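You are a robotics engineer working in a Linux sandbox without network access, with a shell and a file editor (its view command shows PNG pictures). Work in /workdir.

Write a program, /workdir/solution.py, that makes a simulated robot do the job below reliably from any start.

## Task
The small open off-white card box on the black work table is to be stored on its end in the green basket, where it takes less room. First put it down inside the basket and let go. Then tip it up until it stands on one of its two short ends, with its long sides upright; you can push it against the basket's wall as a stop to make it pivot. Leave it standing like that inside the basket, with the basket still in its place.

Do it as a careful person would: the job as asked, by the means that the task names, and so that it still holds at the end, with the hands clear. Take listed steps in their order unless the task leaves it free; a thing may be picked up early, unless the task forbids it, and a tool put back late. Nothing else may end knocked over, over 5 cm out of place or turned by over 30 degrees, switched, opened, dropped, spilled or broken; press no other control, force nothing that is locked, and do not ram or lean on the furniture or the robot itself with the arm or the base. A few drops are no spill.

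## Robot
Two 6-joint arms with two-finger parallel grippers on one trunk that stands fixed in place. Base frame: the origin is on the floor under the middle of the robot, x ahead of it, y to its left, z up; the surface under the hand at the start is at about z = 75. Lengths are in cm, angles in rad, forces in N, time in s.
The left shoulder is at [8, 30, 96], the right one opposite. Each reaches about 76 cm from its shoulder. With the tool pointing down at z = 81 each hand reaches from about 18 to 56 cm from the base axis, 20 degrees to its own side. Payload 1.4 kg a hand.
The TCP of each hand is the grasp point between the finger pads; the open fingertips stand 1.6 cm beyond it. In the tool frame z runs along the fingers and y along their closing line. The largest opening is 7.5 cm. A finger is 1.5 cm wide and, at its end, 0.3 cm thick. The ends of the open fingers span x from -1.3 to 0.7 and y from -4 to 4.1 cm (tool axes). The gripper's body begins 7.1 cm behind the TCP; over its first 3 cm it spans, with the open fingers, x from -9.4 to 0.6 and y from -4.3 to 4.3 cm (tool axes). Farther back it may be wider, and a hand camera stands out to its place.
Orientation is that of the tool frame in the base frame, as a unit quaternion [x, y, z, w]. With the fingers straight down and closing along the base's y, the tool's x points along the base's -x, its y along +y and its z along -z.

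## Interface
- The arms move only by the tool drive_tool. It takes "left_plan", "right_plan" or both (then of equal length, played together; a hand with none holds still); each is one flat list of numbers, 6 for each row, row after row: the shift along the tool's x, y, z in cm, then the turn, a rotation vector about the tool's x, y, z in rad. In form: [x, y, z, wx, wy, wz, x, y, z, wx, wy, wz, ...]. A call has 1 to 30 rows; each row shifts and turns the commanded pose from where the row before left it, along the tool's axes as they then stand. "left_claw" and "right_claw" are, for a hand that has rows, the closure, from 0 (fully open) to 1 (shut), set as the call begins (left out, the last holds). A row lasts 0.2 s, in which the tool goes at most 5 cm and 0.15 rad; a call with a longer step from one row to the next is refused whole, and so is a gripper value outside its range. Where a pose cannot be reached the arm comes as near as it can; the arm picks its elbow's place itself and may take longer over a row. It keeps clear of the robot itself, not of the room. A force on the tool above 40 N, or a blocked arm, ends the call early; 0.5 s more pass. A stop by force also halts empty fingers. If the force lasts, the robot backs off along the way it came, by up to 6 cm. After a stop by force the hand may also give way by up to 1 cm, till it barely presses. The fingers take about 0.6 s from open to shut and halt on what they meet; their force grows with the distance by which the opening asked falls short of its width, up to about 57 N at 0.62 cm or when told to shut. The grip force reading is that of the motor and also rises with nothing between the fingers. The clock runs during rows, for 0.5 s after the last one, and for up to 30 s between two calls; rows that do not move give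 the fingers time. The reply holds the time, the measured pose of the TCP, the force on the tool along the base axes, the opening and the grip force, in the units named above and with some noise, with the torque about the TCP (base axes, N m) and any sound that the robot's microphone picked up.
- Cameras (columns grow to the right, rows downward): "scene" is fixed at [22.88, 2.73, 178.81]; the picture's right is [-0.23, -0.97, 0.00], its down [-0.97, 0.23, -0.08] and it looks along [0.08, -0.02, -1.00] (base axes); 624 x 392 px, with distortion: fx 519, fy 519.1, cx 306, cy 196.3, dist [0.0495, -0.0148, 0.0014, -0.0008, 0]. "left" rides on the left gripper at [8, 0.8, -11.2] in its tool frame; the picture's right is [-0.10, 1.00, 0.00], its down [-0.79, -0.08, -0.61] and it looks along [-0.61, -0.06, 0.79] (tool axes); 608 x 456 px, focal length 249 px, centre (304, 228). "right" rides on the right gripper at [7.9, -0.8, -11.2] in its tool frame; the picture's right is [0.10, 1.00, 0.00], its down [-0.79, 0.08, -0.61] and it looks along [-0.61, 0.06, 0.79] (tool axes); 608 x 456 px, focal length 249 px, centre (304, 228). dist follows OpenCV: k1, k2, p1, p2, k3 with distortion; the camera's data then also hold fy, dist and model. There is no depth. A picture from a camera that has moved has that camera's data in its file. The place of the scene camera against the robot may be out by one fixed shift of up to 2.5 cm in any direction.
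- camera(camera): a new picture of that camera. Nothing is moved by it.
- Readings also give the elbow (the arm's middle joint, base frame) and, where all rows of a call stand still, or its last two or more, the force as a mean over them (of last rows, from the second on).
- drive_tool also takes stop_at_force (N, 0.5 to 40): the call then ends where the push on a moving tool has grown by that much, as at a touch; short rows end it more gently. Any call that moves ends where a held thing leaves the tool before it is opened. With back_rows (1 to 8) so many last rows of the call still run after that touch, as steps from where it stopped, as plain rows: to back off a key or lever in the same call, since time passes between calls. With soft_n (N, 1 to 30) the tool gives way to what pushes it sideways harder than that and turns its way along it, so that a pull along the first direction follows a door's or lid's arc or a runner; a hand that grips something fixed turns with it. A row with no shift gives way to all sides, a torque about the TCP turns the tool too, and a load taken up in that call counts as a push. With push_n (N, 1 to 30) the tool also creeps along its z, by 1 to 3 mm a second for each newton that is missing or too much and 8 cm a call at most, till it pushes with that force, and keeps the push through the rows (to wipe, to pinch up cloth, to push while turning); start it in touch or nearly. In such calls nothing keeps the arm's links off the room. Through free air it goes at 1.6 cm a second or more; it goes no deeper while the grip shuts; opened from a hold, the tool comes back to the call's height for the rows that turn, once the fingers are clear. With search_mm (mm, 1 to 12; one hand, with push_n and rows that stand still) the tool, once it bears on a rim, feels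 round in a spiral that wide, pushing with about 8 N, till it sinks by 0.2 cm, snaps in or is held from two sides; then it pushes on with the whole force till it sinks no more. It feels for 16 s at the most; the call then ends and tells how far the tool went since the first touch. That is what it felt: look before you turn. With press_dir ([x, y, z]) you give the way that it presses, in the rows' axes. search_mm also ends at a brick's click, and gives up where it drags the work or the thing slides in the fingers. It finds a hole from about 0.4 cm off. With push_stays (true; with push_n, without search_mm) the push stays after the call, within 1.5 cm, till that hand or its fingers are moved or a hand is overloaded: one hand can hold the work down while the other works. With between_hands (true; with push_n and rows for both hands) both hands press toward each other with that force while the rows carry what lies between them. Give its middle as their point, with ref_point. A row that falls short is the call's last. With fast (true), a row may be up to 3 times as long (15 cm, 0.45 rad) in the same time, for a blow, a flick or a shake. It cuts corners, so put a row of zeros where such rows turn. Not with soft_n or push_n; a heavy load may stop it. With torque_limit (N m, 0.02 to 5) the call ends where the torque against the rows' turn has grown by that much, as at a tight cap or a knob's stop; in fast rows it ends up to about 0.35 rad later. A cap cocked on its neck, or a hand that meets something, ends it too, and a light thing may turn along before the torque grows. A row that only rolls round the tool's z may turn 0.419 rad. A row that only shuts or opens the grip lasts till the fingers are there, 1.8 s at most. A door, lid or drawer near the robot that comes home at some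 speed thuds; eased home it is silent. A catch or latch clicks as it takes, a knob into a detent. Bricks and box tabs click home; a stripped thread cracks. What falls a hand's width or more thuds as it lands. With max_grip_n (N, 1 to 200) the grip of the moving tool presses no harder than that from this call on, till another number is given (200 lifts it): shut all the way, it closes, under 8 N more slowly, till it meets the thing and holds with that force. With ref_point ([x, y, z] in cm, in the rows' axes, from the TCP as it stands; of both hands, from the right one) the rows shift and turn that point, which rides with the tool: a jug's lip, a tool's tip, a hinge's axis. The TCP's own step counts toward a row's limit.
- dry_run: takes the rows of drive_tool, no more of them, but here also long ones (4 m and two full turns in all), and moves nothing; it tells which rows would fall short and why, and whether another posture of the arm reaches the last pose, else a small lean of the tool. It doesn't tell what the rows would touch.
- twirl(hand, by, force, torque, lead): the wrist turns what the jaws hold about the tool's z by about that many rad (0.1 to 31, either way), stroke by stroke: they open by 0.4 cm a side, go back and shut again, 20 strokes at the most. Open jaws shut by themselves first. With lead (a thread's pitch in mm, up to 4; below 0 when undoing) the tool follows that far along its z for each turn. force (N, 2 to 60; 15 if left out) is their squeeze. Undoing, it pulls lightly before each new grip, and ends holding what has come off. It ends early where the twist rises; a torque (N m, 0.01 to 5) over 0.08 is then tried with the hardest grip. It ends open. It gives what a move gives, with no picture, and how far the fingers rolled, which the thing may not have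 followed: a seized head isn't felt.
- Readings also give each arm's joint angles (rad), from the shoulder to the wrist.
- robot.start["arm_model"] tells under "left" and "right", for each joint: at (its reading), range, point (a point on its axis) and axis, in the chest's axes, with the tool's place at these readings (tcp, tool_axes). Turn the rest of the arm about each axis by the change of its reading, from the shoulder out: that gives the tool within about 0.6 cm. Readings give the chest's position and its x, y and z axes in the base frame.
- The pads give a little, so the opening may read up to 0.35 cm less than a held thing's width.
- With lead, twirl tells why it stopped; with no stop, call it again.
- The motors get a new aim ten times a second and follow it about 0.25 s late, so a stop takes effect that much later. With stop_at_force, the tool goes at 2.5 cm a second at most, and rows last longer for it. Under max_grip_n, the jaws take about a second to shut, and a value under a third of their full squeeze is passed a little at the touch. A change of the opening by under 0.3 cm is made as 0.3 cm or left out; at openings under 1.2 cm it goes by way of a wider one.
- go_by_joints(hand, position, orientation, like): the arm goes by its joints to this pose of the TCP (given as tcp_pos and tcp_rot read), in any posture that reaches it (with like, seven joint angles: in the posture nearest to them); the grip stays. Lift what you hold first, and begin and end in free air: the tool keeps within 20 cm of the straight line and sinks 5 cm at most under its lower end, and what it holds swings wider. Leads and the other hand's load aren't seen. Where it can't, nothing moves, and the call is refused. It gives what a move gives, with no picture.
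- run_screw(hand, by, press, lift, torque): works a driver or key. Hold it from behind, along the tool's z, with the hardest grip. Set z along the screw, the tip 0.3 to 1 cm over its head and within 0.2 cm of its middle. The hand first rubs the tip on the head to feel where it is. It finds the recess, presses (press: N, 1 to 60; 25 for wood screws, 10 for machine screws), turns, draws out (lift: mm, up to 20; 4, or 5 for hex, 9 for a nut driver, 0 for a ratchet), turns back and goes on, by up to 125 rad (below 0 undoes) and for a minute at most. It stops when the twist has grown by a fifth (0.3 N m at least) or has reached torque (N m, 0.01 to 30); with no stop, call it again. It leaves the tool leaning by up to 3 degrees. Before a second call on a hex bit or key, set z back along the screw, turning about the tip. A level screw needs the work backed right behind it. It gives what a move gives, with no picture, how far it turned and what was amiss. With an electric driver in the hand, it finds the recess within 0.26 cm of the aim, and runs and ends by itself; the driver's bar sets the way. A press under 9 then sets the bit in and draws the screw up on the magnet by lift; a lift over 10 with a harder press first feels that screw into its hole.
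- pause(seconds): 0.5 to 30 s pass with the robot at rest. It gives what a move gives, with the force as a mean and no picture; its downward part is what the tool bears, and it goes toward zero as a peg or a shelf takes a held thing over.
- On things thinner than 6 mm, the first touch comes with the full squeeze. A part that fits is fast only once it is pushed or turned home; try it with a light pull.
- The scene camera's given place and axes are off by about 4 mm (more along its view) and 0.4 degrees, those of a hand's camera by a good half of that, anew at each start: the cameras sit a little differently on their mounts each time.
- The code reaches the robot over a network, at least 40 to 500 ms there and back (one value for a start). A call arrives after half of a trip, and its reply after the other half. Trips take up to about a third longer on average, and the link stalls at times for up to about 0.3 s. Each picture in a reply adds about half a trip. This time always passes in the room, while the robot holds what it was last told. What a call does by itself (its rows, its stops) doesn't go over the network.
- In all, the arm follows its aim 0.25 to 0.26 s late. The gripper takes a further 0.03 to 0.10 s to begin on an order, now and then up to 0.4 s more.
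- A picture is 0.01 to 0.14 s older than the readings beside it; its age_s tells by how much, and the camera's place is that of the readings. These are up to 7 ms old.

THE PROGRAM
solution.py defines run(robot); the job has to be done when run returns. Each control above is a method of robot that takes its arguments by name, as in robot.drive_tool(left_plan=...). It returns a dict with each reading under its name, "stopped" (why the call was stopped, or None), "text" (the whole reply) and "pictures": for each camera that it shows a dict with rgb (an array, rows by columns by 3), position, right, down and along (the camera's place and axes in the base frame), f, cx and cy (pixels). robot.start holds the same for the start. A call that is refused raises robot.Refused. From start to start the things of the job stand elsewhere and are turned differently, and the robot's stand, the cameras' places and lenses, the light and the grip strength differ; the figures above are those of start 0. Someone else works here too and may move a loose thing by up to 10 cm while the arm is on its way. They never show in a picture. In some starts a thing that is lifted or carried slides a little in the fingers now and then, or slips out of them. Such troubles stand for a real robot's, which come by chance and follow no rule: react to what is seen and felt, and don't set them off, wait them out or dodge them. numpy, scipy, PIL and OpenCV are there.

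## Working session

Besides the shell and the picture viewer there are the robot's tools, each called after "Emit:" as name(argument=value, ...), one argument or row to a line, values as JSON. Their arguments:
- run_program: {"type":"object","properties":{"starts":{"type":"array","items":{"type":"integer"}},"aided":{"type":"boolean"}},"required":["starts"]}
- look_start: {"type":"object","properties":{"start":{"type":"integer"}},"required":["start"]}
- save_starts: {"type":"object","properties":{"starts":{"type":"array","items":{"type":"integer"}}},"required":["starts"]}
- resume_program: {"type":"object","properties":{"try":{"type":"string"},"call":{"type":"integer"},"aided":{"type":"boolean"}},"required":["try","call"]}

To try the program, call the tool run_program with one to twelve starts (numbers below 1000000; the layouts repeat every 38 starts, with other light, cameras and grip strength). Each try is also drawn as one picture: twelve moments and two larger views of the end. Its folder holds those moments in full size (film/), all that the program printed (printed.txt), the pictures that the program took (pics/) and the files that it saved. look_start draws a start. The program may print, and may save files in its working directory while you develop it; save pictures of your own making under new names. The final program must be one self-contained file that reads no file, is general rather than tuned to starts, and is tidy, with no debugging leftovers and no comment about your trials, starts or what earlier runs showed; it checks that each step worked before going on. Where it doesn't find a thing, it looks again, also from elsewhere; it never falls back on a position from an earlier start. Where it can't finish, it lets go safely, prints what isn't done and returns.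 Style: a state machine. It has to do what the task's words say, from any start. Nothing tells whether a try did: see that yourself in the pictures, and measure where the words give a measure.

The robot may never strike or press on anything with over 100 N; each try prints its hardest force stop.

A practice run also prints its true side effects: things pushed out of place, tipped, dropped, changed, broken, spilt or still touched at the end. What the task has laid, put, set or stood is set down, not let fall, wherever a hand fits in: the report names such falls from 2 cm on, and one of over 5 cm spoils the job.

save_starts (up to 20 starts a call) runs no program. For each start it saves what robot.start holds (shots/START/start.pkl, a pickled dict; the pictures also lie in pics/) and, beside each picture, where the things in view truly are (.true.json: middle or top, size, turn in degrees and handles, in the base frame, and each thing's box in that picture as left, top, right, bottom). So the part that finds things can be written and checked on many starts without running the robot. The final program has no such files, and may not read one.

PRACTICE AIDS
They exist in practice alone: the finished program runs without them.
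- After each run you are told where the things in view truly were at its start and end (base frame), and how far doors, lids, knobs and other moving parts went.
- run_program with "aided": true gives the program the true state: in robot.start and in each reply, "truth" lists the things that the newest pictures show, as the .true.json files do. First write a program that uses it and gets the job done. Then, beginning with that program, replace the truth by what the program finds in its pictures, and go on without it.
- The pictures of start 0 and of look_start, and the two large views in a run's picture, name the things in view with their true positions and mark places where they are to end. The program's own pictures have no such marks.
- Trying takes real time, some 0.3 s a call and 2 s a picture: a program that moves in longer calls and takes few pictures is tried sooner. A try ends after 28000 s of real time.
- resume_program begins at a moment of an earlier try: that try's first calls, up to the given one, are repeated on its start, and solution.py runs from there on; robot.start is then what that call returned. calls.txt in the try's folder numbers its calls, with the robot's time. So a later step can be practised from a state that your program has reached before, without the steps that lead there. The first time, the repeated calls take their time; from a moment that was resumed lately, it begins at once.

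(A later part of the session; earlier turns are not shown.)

```bash
cd /workdir; ls; wc -l src/*; cat build.sh; cat src/a_base.py
```

```text
build.sh
dev
pics
runs
shots
solution.py
src
start0
tab.py
  309 src/a_base.py
  211 src/b_vision.py
  156 src/c_plan.py
  387 src/d_job.py
   73 src/z_debug.py
 1136 total
#!/bin/bash
cd /workdir
if [ "$1" = final ]; then cat src/[a-d]_*.py > solution.py; else cat src/[a-d]_*.py src/z_debug.py > solution.py; fi
python3 -c "import ast;ast.parse(open('solution.py').read())"
"""Stores the open card box on its end in the green basket.

One hand pinches a wall of the box, sets it down in the basket and lets go. Then one hand holds the
basket down while a finger of the other pushes the box against an end wall and rolls it upright.
Lengths are in cm and angles in rad; a pose is a 4 x 4 matrix, or an array of them.
"""
from collections import namedtuple
from itertools import product

import cv2
import numpy as np
from scipy.ndimage import gaussian_filter1d, minimum_filter1d
from scipy.spatial.transform import Rotation

TABLE_Z = 75.0
BOX_W, BOX_L, BOX_H, CARD = 6.5, 8.5, 3.5, 0.28
BASKET_W, BASKET_L, BASKET_H, RIM = 13.2, 28.8, 6.0, 0.42
FLOOR_W, FLOOR_L, FLOOR_H = 9.5, 25.0, 0.4

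FULL_OPENING, PINCH_OPENING, RELEASE_OPENING, PUSH_OPENING = 7.5, 3.8, 1.5, 4.0
FINGERTIP = np.array([-0.3, 0.0, 1.6])
GRIP_FORCE = 14.0
HOVER, CLEAR_Z = 9.0, TABLE_Z + 11.5
LEAST_LAG = 0.35

UP = np.array([0.0, 0.0, 1.0])
DOWNWARD = np.diag([-1.0, 1.0, -1.0])


# ---------------------------------------------------------------- geometry

def norm(vectors):
    return np.linalg.norm(vectors, axis=-1)


def unit(vectors):
    return np.asarray(vectors, float) / norm(vectors)[..., None]


def turn(vectors):
    vectors = np.array(vectors, float)
    return Rotation.from_rotvec(vectors.reshape(-1, 3)).as_matrix().reshape(vectors.shape + (3,))


def rotation_vector(R):
    return Rotation.from_matrix(R.reshape(-1, 3, 3)).as_rotvec().reshape(R.shape[:-1])


def pose(position=(0, 0, 0), rotation=np.eye(3)):
    T = np.zeros(np.broadcast_shapes(np.shape(position)[:-1], np.shape(rotation)[:-2]) + (4, 4))
    T[..., :3, :3], T[..., :3, 3], T[..., 3, 3] = rotation, position, 1
    return T


def flat_pose(x=0.0, y=0.0, z=0.0, yaw=0.0):
    return pose((x, y, z), turn((0, 0, yaw)))


def tilted(about_x=0.0, about_y=0.0):
    return pose(rotation=turn((about_x, 0, 0)) @ turn((0, about_y, 0)))


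def raised(T, height):
    return pose(UP * height) @ T


def inverse(T):
    return np.linalg.inv(T)


def apply(T, points):
    shift = T[:3, 3] if T.ndim == 2 else T[..., None, :3, 3]
    return np.asarray(points, float) @ T[..., :3, :3].swapaxes(-1, -2) + shift


def wrap(angle, period=2 * np.pi):
    return (angle + period / 2) % period - period / 2


def yaw_of(T):
    return np.arctan2(T[1, 0], T[0, 0])


def signed_angle(a, b, axis):
    return np.arctan2(np.cross(a, b) @ axis, np.sum(a * b, axis=-1) - (a @ axis) * (b @ axis))


def agree(A, B, distance, angle):
    """Whether two flat poses of a thing that looks the same after a half turn are that close."""
    return norm(A[:2, 3] - B[:2, 3]) < distance and abs(wrap(yaw_of(A) - yaw_of(B), np.pi)) < angle


def rectangle(width, length, z):
    return np.array([(x * width / 2, y * length / 2, z) for x, y in ((1, 1), (-1, 1), (-1, -1), (1, -1))])


def hand_balls(opening):
    """Balls (x, y, z, radius) that stand for the fingers, the body and the camera, in the tool frame."""
    balls = [(x, side * (opening / 2 + radius), z, radius) for side in (-1, 1)
             for z, back, radius in ((1.4, -0.9, 0.2), (0.2, -1.5, 0.35), (-1.2, -2.4, 0.55),
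                                     (-3.0, -3.6, 0.85), (-5.2, -5.2, 1.2))
             for x in (0.5 - radius, back)]
    balls += [(x, y, -8.6, 1.7) for x in (-8.0, -4.4, -0.8) for y in (-2.9, 0.0, 2.9)]
    balls += [(-4.3, 0, -12.5, 3.8), (-4.3, 0, -17.0, 4.6), (3.0, 0, -11.5, 1.4), (5.5, 0, -11.5, 1.4),
              (8.5, 0, -11.8, 2.4)]
    return np.array(balls)


# ---------------------------------------------------------------- arms

class Kinematics:
    """Closed-form inverse of an arm: base yaw, three parallel pitch joints, wrist yaw and roll."""

    def __init__(self, model, chest):
        real = norm(model["axis"]) > 0.5
        self.at, self.range = np.array(model["at"])[real], np.array(model["range"])[real]
        self.point = p = apply(chest, np.array(model["point"])[real])
        self.axis = a = unit(np.array(model["axis"])[real] @ chest[:3, :3].T)
        axes = Rotation.from_matrix(np.array(model["tool_axes"]).T).as_matrix()
        self.tool = chest @ pose(model["tcp"], axes)
        self.wrist = p[5] + a[5] * ((p[4] - p[5]) @ a[5])
        self.upper, self.fore = norm(p[2] - p[1]), norm(p[3] - p[2])

    def solve(self, T):
        """Room left to the arm's nearest limit (below 0: out of reach); its elbow, wrist and wrist motor."""
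        p, a = self.point, self.axis

        def about(joint, angle):
            return turn(angle[..., None] * a[joint])

        def rotate(R, vectors):
            return (R @ vectors[..., None])[..., 0]

        change = T @ inverse(self.tool)
        wrist = rotate(change[..., :3, :3], self.wrist) + change[..., :3, 3] - p[0]
        bearing = signed_angle(np.cross(a[1], UP), wrist, a[0])
        back = about(0, -bearing)
        change = back @ change[..., :3, :3]
        roll_axis = rotate(change, a[5])
        straight = unit(np.cross(a[1], a[4]))
        straight *= np.sign(straight @ a[5])
        side = np.cross(a[4], straight)
        pitch = signed_angle(straight, roll_axis, a[1])
        sway = np.arcsin(np.clip(roll_axis @ side, -1, 1)) - np.arcsin(a[5] @ side)
        rolled = (about(1, pitch) @ about(4, sway)).swapaxes(-1, -2) @ change
        roll = signed_angle(side, rotate(rolled, side), a[5])
        span = p[0] + rotate(back, wrist) + rotate(about(1, pitch), p[3] - self.wrist) - p[1]
        length = norm(span)
        cosine = (length ** 2 + self.upper ** 2 - self.fore ** 2) / (2 * length * self.upper)
        upper = rotate(about(1, -np.arccos(np.clip(cosine, -1, 1))), unit(span) * self.upper)
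        lift = signed_angle(p[2] - p[1], upper, a[1])
        bend = signed_angle(p[3] - p[2], span - upper, a[1])
        joints = self.at + wrap(np.stack([bearing, lift, bend - lift, pitch - bend, sway, roll], axis=-1))
        joints[..., 5] = wrap(joints[..., 5])
        room = np.minimum(joints - self.range[:, 0], self.range[:, 1] - joints).min(axis=-1)
        room = np.minimum(room, 5.0 * (0.99 - length / (self.upper + self.fore)))
        motor = span + rotate(about(1, pitch), p[4] + 0.6 * (p[4] - self.wrist) - p[3])
        return room, [p[0] + rotate(about(0, bearing), p[1] - p[0] + v) for v in (upper, span, motor)]

    def room(self, T):
        return self.solve(T)[0]

    def balls(self, T, opening):
        """Centres and radii of balls that stand for the whole arm with its tool at T."""
        elbow, wrist, motor = self.solve(T)[1]
        hand = hand_balls(opening)
        links = [motor] + [elbow + f * (wrist - elbow) for f in np.linspace(0, 1, 6)]
        links += [elbow + f * (self.point[1] - elbow) for f in np.linspace(0.2, 1, 5)]
        centres = np.concatenate([apply(T, hand[:, :3]), np.stack(links, axis=-2)], axis=-2)
        return centres, np.r_[hand[:, 3], np.full(len(links), 4.5)]

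    def bearing(self, position):
        return np.arctan2(position[1] - self.point[0, 1], position[0] - self.point[0, 0])

    def sweep(self, start, end, shares):
        """Poses between two others, round the shoulder and without winding up the wrist."""
        ends = []
        for T in (start, end):
            bearing = self.bearing(T[:3, 3])
            twist = rotation_vector(turn(-UP * bearing) @ T[:3, :3] @ DOWNWARD.T)
            ends.append(np.r_[bearing, norm(T[:2, 3] - self.point[0, :2]), T[2, 3], twist])
        v = ends[0] + shares[:, None] * (ends[1] - ends[0])
        x, y = self.point[0, :2, None] + v[:, 1] * np.array([np.cos(v[:, 0]), np.sin(v[:, 0])])
        return pose(np.column_stack([x, y, v[:, 2]]), turn(v[:, :1] * UP) @ turn(v[:, 3:]) @ DOWNWARD)


class Setback(Exception):
    """A step did not work as it should; the job goes on from a fresh look."""


class Arm:
    """One arm. Its moves take true poses and allow for the error that its camera has shown."""

    def __init__(self, robot, name):
        self.robot, self.name = robot, name
        start = robot.start
        chest = pose(start["chest position"], np.array(start["chest axes"]).T)
        self.kinematics = Kinematics(start["arm_model"][name], chest)
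        self.take(start)
        self.aim = self.read
        self.skew, self.rise = np.eye(3), 0.0
        self.held = self.partner = None
        shoulder = self.kinematics.point[0]
        self.side = np.sign(shoulder[1])
        self.home = flat_pose(*shoulder[:2], TABLE_Z + 26, 0.75 * self.side) @ pose((24, 0, 0), DOWNWARD)

    def take(self, reply):
        self.read = pose(reply[self.name + "_tcp_pos"], Rotation.from_quat(reply[self.name + "_tcp_rot"]).as_matrix())
        self.opening = reply[self.name + "_opening"]

    @property
    def tool(self):
        return pose(self.read[:3, 3] + UP * self.rise, self.skew @ self.read[:3, :3])

    def as_read(self, T):
        return pose(T[..., :3, 3] - UP * self.rise, self.skew.T @ T[..., :3, :3])

    def learn(self, view):
        self.skew, self.rise = turn((view.error[0], view.error[1], 0)), view.error[2]

    def learn_twist(self, angle):
        """Adds an error about the vertical; returns the motion that corrects what the camera has seen."""
        self.skew = turn(UP * angle) @ self.skew
        return flat_pose(*self.read[:3, 3], angle) @ pose(-self.read[:3, 3])

    def drive(self, aims, opening=None):
        for first in range(0, len(aims), 30):
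            part = aims[first:first + 30]
            steps = inverse(np.concatenate([self.aim[None], part[:-1]])) @ part
            rows = np.column_stack([steps[:, :3, 3], rotation_vector(steps[:, :3, :3])])
            call = {self.name + "_plan": rows.ravel().tolist(), "max_grip_n": GRIP_FORCE}
            if opening is not None:
                call[self.name + "_claw"] = 1 - opening / FULL_OPENING
            reply = self.robot.drive_tool(**call)
            self.take(reply)
            self.partner.take(reply)
            self.aim = self.read if reply["stopped"] else part[-1]
            if reply["stopped"]:
                raise Setback(f"the {self.name} arm was stopped: {reply['stopped']}")

    def line(self, aim, step):
        shift = aim[:3, 3] - self.aim[:3, 3]
        twist = rotation_vector(self.aim[:3, :3].T @ aim[:3, :3])
        count = int(max(norm(shift) / step, norm(twist) / 0.06)) + 1
        shares = np.arange(1, count + 1)[:, None] / count
        self.drive(pose(self.aim[:3, 3] + shares * shift, self.aim[:3, :3] @ turn(shares * twist)))

    def move(self, T, step=1.0):
        self.line(self.as_read(T), step)

    def shift(self, vector, step=1.0):
        self.line(pose(vector) @ self.aim, step)

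    def centre_over(self, T):
        """Goes to T in free air and takes out what the soft joints leave undone sideways."""
        self.move(T)
        for _ in range(2):
            miss = T[:3, 3] - self.tool[:3, 3]
            if norm(miss) > 3.0:
                raise Setback(f"the {self.name} hand did not get to its place")
            if norm(miss[:2]) > 0.25:
                self.shift(miss * (1, 1, 0))

    def lower(self, T):
        """Goes down to T, which should be free to reach."""
        drop = self.as_read(T)[2, 3] - LEAST_LAG - self.aim[2, 3]
        self.shift((*(T[:2, 3] - self.tool[:2, 3]), drop), step=0.7)
        miss = T[:3, 3] - self.tool[:3, 3]
        if miss[2] < -1.2:
            raise Setback(f"the {self.name} hand met something on its way down")
        if norm(miss) > 0.2:
            self.shift(miss)

    def travel(self, T, opening=None):
        """A long move above everything on the table, eased at both ends."""
        self.skew, self.rise = np.eye(3), 0.0
        fine = self.kinematics.sweep(self.aim, T, np.linspace(0, 1, 41))
        steps = inverse(fine[:-1]) @ fine[1:]
        pace = 4.0 if self.held is None else 2.5
        count = int(60 * max(norm(steps[:, :3, 3]).max() / pace, norm(rotation_vector(steps[:, :3, :3])).max() / 0.14)) + 1
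        shares = np.arange(1, count + 1) / count
        self.drive(self.kinematics.sweep(self.aim, T, shares ** 2 * (3 - 2 * shares)), opening)

    def grip(self, opening):
        self.drive(np.array([self.aim] * 7), opening)

    def is_low(self):
        return self.aim[2, 3] < CLEAR_Z

    def lift_clear(self):
        """Straight up until the fingertips are above the basket and the box."""
        if self.is_low():
            self.shift(UP * (CLEAR_Z + 0.5 - self.aim[2, 3]))

    def overlook(self, x, y):
        """A pose high over the table from which the hand's camera sees this place."""
        shoulder = self.kinematics.point[0, :2]
        distance = norm(shoulder - (x, y))
        return (flat_pose(*shoulder, TABLE_Z + 19, self.kinematics.bearing((x, y)))
                @ pose((np.clip(distance + 2, 24, 44), 0, 0)) @ tilted(about_y=-np.clip(0.02 * (distance - 34), 0, 0.55))
                @ pose(rotation=DOWNWARD))

    def parked(self):
        return norm(self.aim[:3, 3] - self.home[:3, 3]) < 1

    def park(self):
        if not self.parked():
            self.lift_clear()
            self.travel(self.home)
```

```bash
cd /workdir; cat src/d_job.py
```

```text
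# ---------------------------------------------------------------- the job

WORK_MIDDLE, WORK_RADIUS = (40.0, 0.0, TABLE_Z), 46.0
ALL_YAWS = np.radians(np.arange(0, 180, 7.5))
NEAR_YAWS = np.radians(np.arange(-15, 16, 5))
MOST_SETBACKS, MOST_STEPS = 10, 120
EMPTY_OPENING = 0.1
PRESS_DEPTH, MOST_LEAD = 2.0, 2.6


def like(T, earlier):
    """Of the two poses a half turn apart that mean the same, the one nearer to an earlier pose."""
    if earlier is not None and np.cos(yaw_of(T) - yaw_of(earlier)) < 0:
        return T @ flat_pose(yaw=np.pi)
    return T


class Job:
    """A state machine: each state is a method that returns the next state, or None at the end."""

    def __init__(self, robot):
        self.robot = robot
        self.arms = [Arm(robot, "left"), Arm(robot, "right")]
        self.arms[0].partner, self.arms[1].partner = self.arms[::-1]
        self.basket = self.box = self.posture = self.basket_yaw = None
        self.free_spots = []
        self.transfer = self.tipping = None
        self.put_down = False

    def run(self):
        state, setbacks = self.survey, 0
        for _ in range(MOST_STEPS):
            try:
                state = state()
            except (Setback, self.robot.Refused) as trouble:
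                print(f"{state.__name__}: {trouble}")
                setbacks += 1
                state = self.recover
            if state is None:
                return
            if setbacks > MOST_SETBACKS:
                break
        self.give_up()

    # -------- seeing

    def view(self, arm=None):
        camera = "scene" if arm is None else arm.name
        view = View(self.robot.camera(camera=camera)["pictures"][camera], arm)
        for other in self.arms:
            if other is not arm:
                view.hide_arm(other)
        return view

    def in_basket(self, T):
        return self.basket is not None and np.all(
            np.abs(apply(inverse(self.basket), T[:3, 3])[:2]) < (FLOOR_W / 2, FLOOR_L / 2))

    def grounded(self, T):
        return flat_pose(*T[:2, 3], TABLE_Z + FLOOR_H * self.in_basket(T), yaw_of(T))

    def see_basket(self, view, centre=None, radius=None):
        """Finds the basket near its last place, or else anywhere within a radius of a point."""
        if centre is None:
            guesses = [self.basket] + view.search(BASKET, self.basket[:3, 3], 6, yaw_of(self.basket) + NEAR_YAWS)[:2]
        else:
            guesses = view.search(BASKET, centre, radius, ALL_YAWS)[:4]
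        fit = view.best_fit(BASKET, guesses, support=0.7)
        if fit is None:
            return False
        view.accept(fit)
        view.hide_near_walls(fit.T)
        self.basket = like(fit.T, self.basket)
        return True

    def see_box(self, view, centre, radius):
        """Finds the box within a radius of a point, lying open side up or standing in the basket."""
        guesses = [self.grounded(T) for T in view.search(LYING, centre, radius, ALL_YAWS)[:5]]
        fits = [view.best_fit(LYING, guesses, hollow=0.38)]
        if self.put_down and self.tipping:
            wall = wall_frame(self.basket, self.tipping.end)
            guesses = view.search(STANDING, apply(wall, (0, BOX_H, 0)), 4, yaw_of(wall) + 2 * NEAR_YAWS)[:2]
            fits += [view.best_fit(shape, guesses, support=0.75) for shape in (STANDING, *LEANING)]
        fit = max(filter(None, fits), key=merit, default=None)
        if fit is None:
            return False
        view.accept(fit)
        self.box, self.posture = like(fit.T, self.box), fit.shape
        return True

    def look(self, arm):
        """Looks at the basket and the box with a hand's camera; tells whether the basket was seen."""
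        view = self.view(arm)
        near = norm(self.basket[:2, 3] - arm.read[:2, 3]) < BASKET_L
        basket_seen = near and self.see_basket(view)
        if not self.see_box(view, self.box[:3, 3], 12):
            raise Setback("the box is not where it was")
        arm.learn(view)
        return basket_seen

    def see_held_box(self, arm, view):
        """Checks that the box is in the fingers, notes how it sits there, and masks it in the view."""
        if arm.opening < EMPTY_OPENING:
            arm.held = None
            raise Setback("the box is not in the fingers")
        sagged = [arm.read @ raised(tilted(about_y=angle), drop) @ arm.held
                  for angle, drop in ((0, 0), (0, 1), (-0.25, 0), (0.25, 0))]
        fit = view.best_fit(LYING, sagged, hollow=0.2)
        if fit is not None:
            arm.held = inverse(view.correction(fit.error) @ arm.read) @ fit.T
        view.hide(apply(arm.read @ arm.held, LYING.bodies[0]))

    def see_free_spots(self, view):
        """Notes where the table is bare: evenly coloured like the table round the box."""
        angles = np.linspace(0, 2 * np.pi, 40)
        ring = np.column_stack([np.cos(angles), np.sin(angles), 0 * angles])
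        disc = np.linspace(0.5, 7.5, 15)[:, None, None] * ring
        table = np.median(sample(view.rgb, view.project(self.box[:3, 3] + 8 * ring[None]))[0], axis=0)
        self.free_spots = []
        for x, y in product(range(28, 49, 4), range(-16, 25, 4)):
            pixels = view.project(disc + (x, y, TABLE_Z))
            contrast = np.log((sample(view.rgb, pixels) + 0.05) / (table + 0.05))
            if sample(view.valid, pixels).min() > 0.99 and np.abs(contrast).max() < 0.45:
                self.free_spots.append((x, y))

    # -------- states

    def survey(self):
        for arm in self.arms:
            arm.park()
        view = self.view()
        basket_seen = self.see_basket(view, WORK_MIDDLE, WORK_RADIUS)
        self.basket_yaw = yaw_of(self.basket) if basket_seen else None
        if basket_seen and self.see_box(view, WORK_MIDDLE, WORK_RADIUS):
            self.see_free_spots(view)
            return self.plan
        return self.scan

    def scan(self):
        """Looks with the hands' cameras where the things were last, and then all over the table."""
        places = [T[:2, 3] for T in (self.box, self.basket) if T is not None]
        places += [(35, 5), (50, 10), (50, 30), (35, 30), (35, -5), (50, -10), (50, -30), (35, -30)]
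        basket_seen = box_seen = False
        for x, y in places:
            arm = min(self.arms, key=lambda a: norm(a.kinematics.point[0, :2] - (x, y)))
            arm.partner.park()
            arm.travel(arm.overlook(x, y))
            view = self.view(arm)
            basket_seen |= self.see_basket(view, (x, y, TABLE_Z), 20)
            box_seen |= self.see_box(view, (x, y, TABLE_Z), 20)
            if basket_seen and box_seen:
                return self.plan
        raise Setback("the basket was not found" if box_seen else "the box was not found")

    def plan(self):
        if self.posture is not LYING:
            return self.return_to_box
        self.put_down = self.put_down and self.in_basket(self.box)
        tipping = None
        if self.put_down:
            local = inverse(self.basket) @ self.box
            if abs(wrap(yaw_of(local), np.pi)) < 0.2:
                gap = (FLOOR_L - BOX_L) / 2 - abs(local[1, 3])
                tipping = plan_tipping(self.arms, self.basket, int(local[1, 3] > 0), max(gap, 0))
        self.transfer = plan_pick(self.arms, self.basket, self.box, self.free_spots)
        if tipping and (self.transfer is None or tipping.cost < self.transfer.cost + 5):
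            self.tipping = tipping
            return self.hold
        if self.transfer is None:
            raise Setback("the hands cannot bring the box to a place where they can tip it")
        return self.approach

    def approach(self):
        arm, expected = self.transfer.arm, self.box
        arm.partner.park()
        arm.lift_clear()
        arm.travel(raised(self.box @ self.transfer.grip, HOVER), PINCH_OPENING)
        self.look(arm)
        return self.pinch if self.posture is LYING and agree(self.box, expected, 3.5, 0.25) else self.plan

    def pinch(self):
        arm, grip, expected = self.transfer.arm, self.transfer.grip, self.box
        arm.move(raised(self.box @ grip, 5.0))
        self.look(arm)
        if not agree(self.box, expected, 2.0, 0.15):
            arm.shift(UP * (HOVER - 4.0))
            return self.plan
        arm.centre_over(raised(self.box @ grip, 3.5))
        arm.lower(self.box @ grip)
        arm.grip(0)
        if not EMPTY_OPENING < arm.opening < 3 * CARD:
            raise Setback("the fingers did not close on a wall of the box")
        arm.held = inverse(grip)
        self.put_down = False
        arm.shift(UP * (HOVER + 0.8))
        self.see_held_box(arm, self.view(arm))
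        return self.carry

    def carry(self):
        arm, goal, expected = self.transfer.arm, self.transfer.goal, self.basket
        arm.travel(raised(goal @ self.transfer.grip, HOVER + 0.5))
        view = self.view(arm)
        self.see_held_box(arm, view)
        if self.transfer.in_basket:
            basket_seen = self.see_basket(view)
            if not basket_seen and not self.see_basket(self.view(), WORK_MIDDLE, WORK_RADIUS):
                raise Setback("the basket is not where it was")
            if not agree(self.basket, expected, 3.5, 0.2):
                return self.redirect
            arm.learn(view)
            self.transfer = self.transfer._replace(goal=self.basket @ inverse(expected) @ goal)
        return self.set_down

    def redirect(self):
        """Chooses a new place for the box in hand, as the basket has been moved."""
        transfer = plan_put(self.arms, self.basket, self.transfer, self.free_spots)
        if transfer is None:
            raise Setback("the basket has been moved out of reach")
        self.transfer, self.basket_yaw = transfer, None
        return self.carry

    def set_down(self):
        arm = self.transfer.arm
        self.release(arm, self.transfer.goal)
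        self.box = self.transfer.goal
        self.look(arm)
        self.put_down = self.in_basket(self.box)
        return self.plan

    def release(self, arm, goal):
        """Lowers the held box until it rests at the goal, lets go and rises."""
        tool = goal @ inverse(arm.held)
        arm.centre_over(raised(tool, BASKET_H + 1))
        arm.lower(raised(tool, 1.2))
        arm.shift(-UP * 2.0, step=0.3)
        if arm.tool[2, 3] > tool[2, 3] + 1.0:
            raise Setback("the box came down on something")
        arm.grip(RELEASE_OPENING)
        arm.held = None
        arm.shift(UP * (HOVER + 2))

    def hold(self):
        """Brings both hands over the basket and presses its floor down with one of them."""
        pusher, holder, expected = self.tipping.pusher, self.tipping.holder, self.basket
        wall = wall_frame(self.basket, self.tipping.end)
        moves = [(pusher, self.fingertip(0, self.landing()[1], LEAVE_HEIGHT - 2), PUSH_OPENING),
                 (holder, raised(wall @ self.tipping.hold, HOVER + 1), 0)]
        for arm, T, opening in sorted(moves, key=lambda move: move[0].parked()):
            arm.lift_clear()
            arm.travel(T, opening)
        view = self.view(holder)
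        if self.see_basket(view):
            holder.learn(view)
        if not agree(self.basket, expected, 3.5, 0.2):
            raise Setback("the basket has been moved")
        press = wall_frame(self.basket, self.tipping.end) @ self.tipping.hold
        holder.centre_over(raised(press, BASKET_H + 1))
        holder.lower(raised(press, 1.2))
        holder.shift(-UP * (1.2 + PRESS_DEPTH), step=0.4)
        if abs(holder.tool[2, 3] - press[2, 3]) > 1.2:
            raise Setback("the holding hand did not meet the basket's floor")
        return self.get_behind

    def box_at_wall(self):
        """The middle of the box's top: sideways, and from the wall's foot."""
        return apply(inverse(wall_frame(self.basket, self.tipping.end)), self.box[:3, 3])[:2]

    def landing(self):
        return self.box_at_wall() + (0, BOX_L / 2 + LANDING_GAP)

    def fingertip(self, aside, distance, height):
        return wall_frame(self.basket, self.tipping.end) @ pose((aside, distance, height)) @ self.tipping.finger

    def look_at_wall(self):
        """Looks at the basket and the box with the pushing hand, whose twist the scene camera reveals."""
        pusher = self.tipping.pusher
        if not self.look(pusher):
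            raise Setback("the basket's wall cannot be seen")
        if self.basket_yaw is not None:
            twist = pusher.learn_twist(np.clip(wrap(self.basket_yaw - yaw_of(self.basket), np.pi), -0.12, 0.12))
            self.basket, self.box = twist @ self.basket, twist @ self.box

    def get_behind(self):
        """Lowers the pushing finger behind the box; the other finger goes inside it."""
        pusher, expected = self.tipping.pusher, self.box
        self.look_at_wall()
        if self.posture is not LYING or not agree(self.box, expected, 4.5, 0.3):
            raise Setback("the box has been moved")
        pusher.centre_over(self.fingertip(*self.landing(), BASKET_H + 0.5))
        pusher.lower(self.fingertip(*self.landing(), PUSH_HEIGHT))
        return self.tip_up

    def tip_up(self):
        """Slides the box to the wall, lifts its end by the pad's friction and rolls it over its edge."""
        pusher, holder, aside = self.tipping.pusher, self.tipping.holder, self.box_at_wall()[0]
        to_wall = inverse(wall_frame(self.basket, self.tipping.end))
        holder_start = apply(to_wall, holder.read[:3, 3])[1]

        def progress():
            """The fingertip's distance from the wall and its height, and how far the basket has given way."""
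            given = apply(to_wall, holder.read[:3, 3])[1] - holder_start
            _, distance, height = (to_wall @ pusher.tool @ inverse(self.tipping.finger))[:3, 3]
            return distance - given, height, given

        distance, height = LIFT_ARC[0]
        pusher.move(self.fingertip(aside, distance, height - LEAST_LAG / 2), step=0.4)
        for distance, height in LIFT_ARC[1:]:
            pusher.move(self.fingertip(aside, distance + progress()[2], height), step=0.4)
        aim, relief, before = distance, 0.0, np.inf
        for _ in range(24):
            distance, height, given = progress()
            if distance < ARC_END[0] or relief > 0.6:
                break
            stuck = distance - aim > MOST_LEAD - 0.3 and before - distance < 0.15
            relief, before = relief + 0.15 * stuck, distance
            aim = max(aim - 0.5, distance - MOST_LEAD)
            height = np.clip(height + relief + np.interp(distance, (2.2, 3.4), (-0.9, 0.1)), 7.3, 9.4)
            pusher.move(self.fingertip(aside, aim + given, height), step=0.3)
        distance, height, given = progress()
        pusher.move(self.fingertip(aside, distance + given - 0.5, 10.5), step=0.4)
        pusher.move(self.fingertip(aside, 6.0, LEAVE_HEIGHT + 1))
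        self.box = wall_frame(self.basket, self.tipping.end) @ flat_pose(aside, BOX_H)
        return self.check

    def return_to_box(self):
        self.tipping.holder.park()
        self.tipping.pusher.travel(self.fingertip(0, 6.0, LEAVE_HEIGHT + 1), PUSH_OPENING)
        return self.check

    def check(self):
        self.look_at_wall()
        if self.posture is LYING:
            raise Setback("the box did not stay up")
        if self.posture is not STANDING:
            return self.straighten
        return self.let_go if self.tipping.holder.is_low() else self.finish

    def let_go(self):
        self.tipping.holder.lift_clear()
        return self.check

    def straighten(self):
        """Nudges the top of the box a little past upright, in case it still leans on its edge."""
        pusher = self.tipping.pusher
        aside, top = self.box_at_wall()
        behind = BOX_H / 2 + 0.8 + PUSH_OPENING
        pusher.centre_over(self.fingertip(aside, top + behind + 1.3, BOX_L + 2))
        pusher.lower(self.fingertip(aside, top + behind + 1.3, BOX_L - 1.4))
        pusher.move(self.fingertip(aside, max(0.6, top - 2.8) + behind, BOX_L - 1.5), step=0.3)
        pusher.move(self.fingertip(aside, top + behind + 1.0, BOX_L - 1.0), step=0.25)
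        pusher.move(self.fingertip(aside, top + behind + 1.0, BOX_L + 3))
        pusher.move(self.fingertip(aside, 6.0, LEAVE_HEIGHT + 1))
        return self.check

    def finish(self):
        for arm in self.arms:
            arm.park()
        print("Done: the box stands on its end in the basket.")

    def recover(self):
        """Puts a held box back where it was taken, and frees both hands."""
        for arm in self.arms:
            if arm.held is not None and arm.opening > EMPTY_OPENING:
                arm.lift_clear()
                arm.travel(raised(self.box @ inverse(arm.held), HOVER))
                self.release(arm, self.box)
            elif EMPTY_OPENING < arm.opening < 1:
                arm.grip(RELEASE_OPENING)
            arm.held = None
            arm.lift_clear()
        return self.survey

    def give_up(self):
        try:
            self.recover()
            for arm in self.arms:
                arm.park()
        except (Setback, self.robot.Refused) as trouble:
            print(f"give_up: {trouble}")
        print("Not done: the box is in the basket but does not stand on its end." if self.put_down
              else "Not done: the box has not been put into the basket, nor stood on its end.")


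def run(robot):
    Job(robot).run()
```

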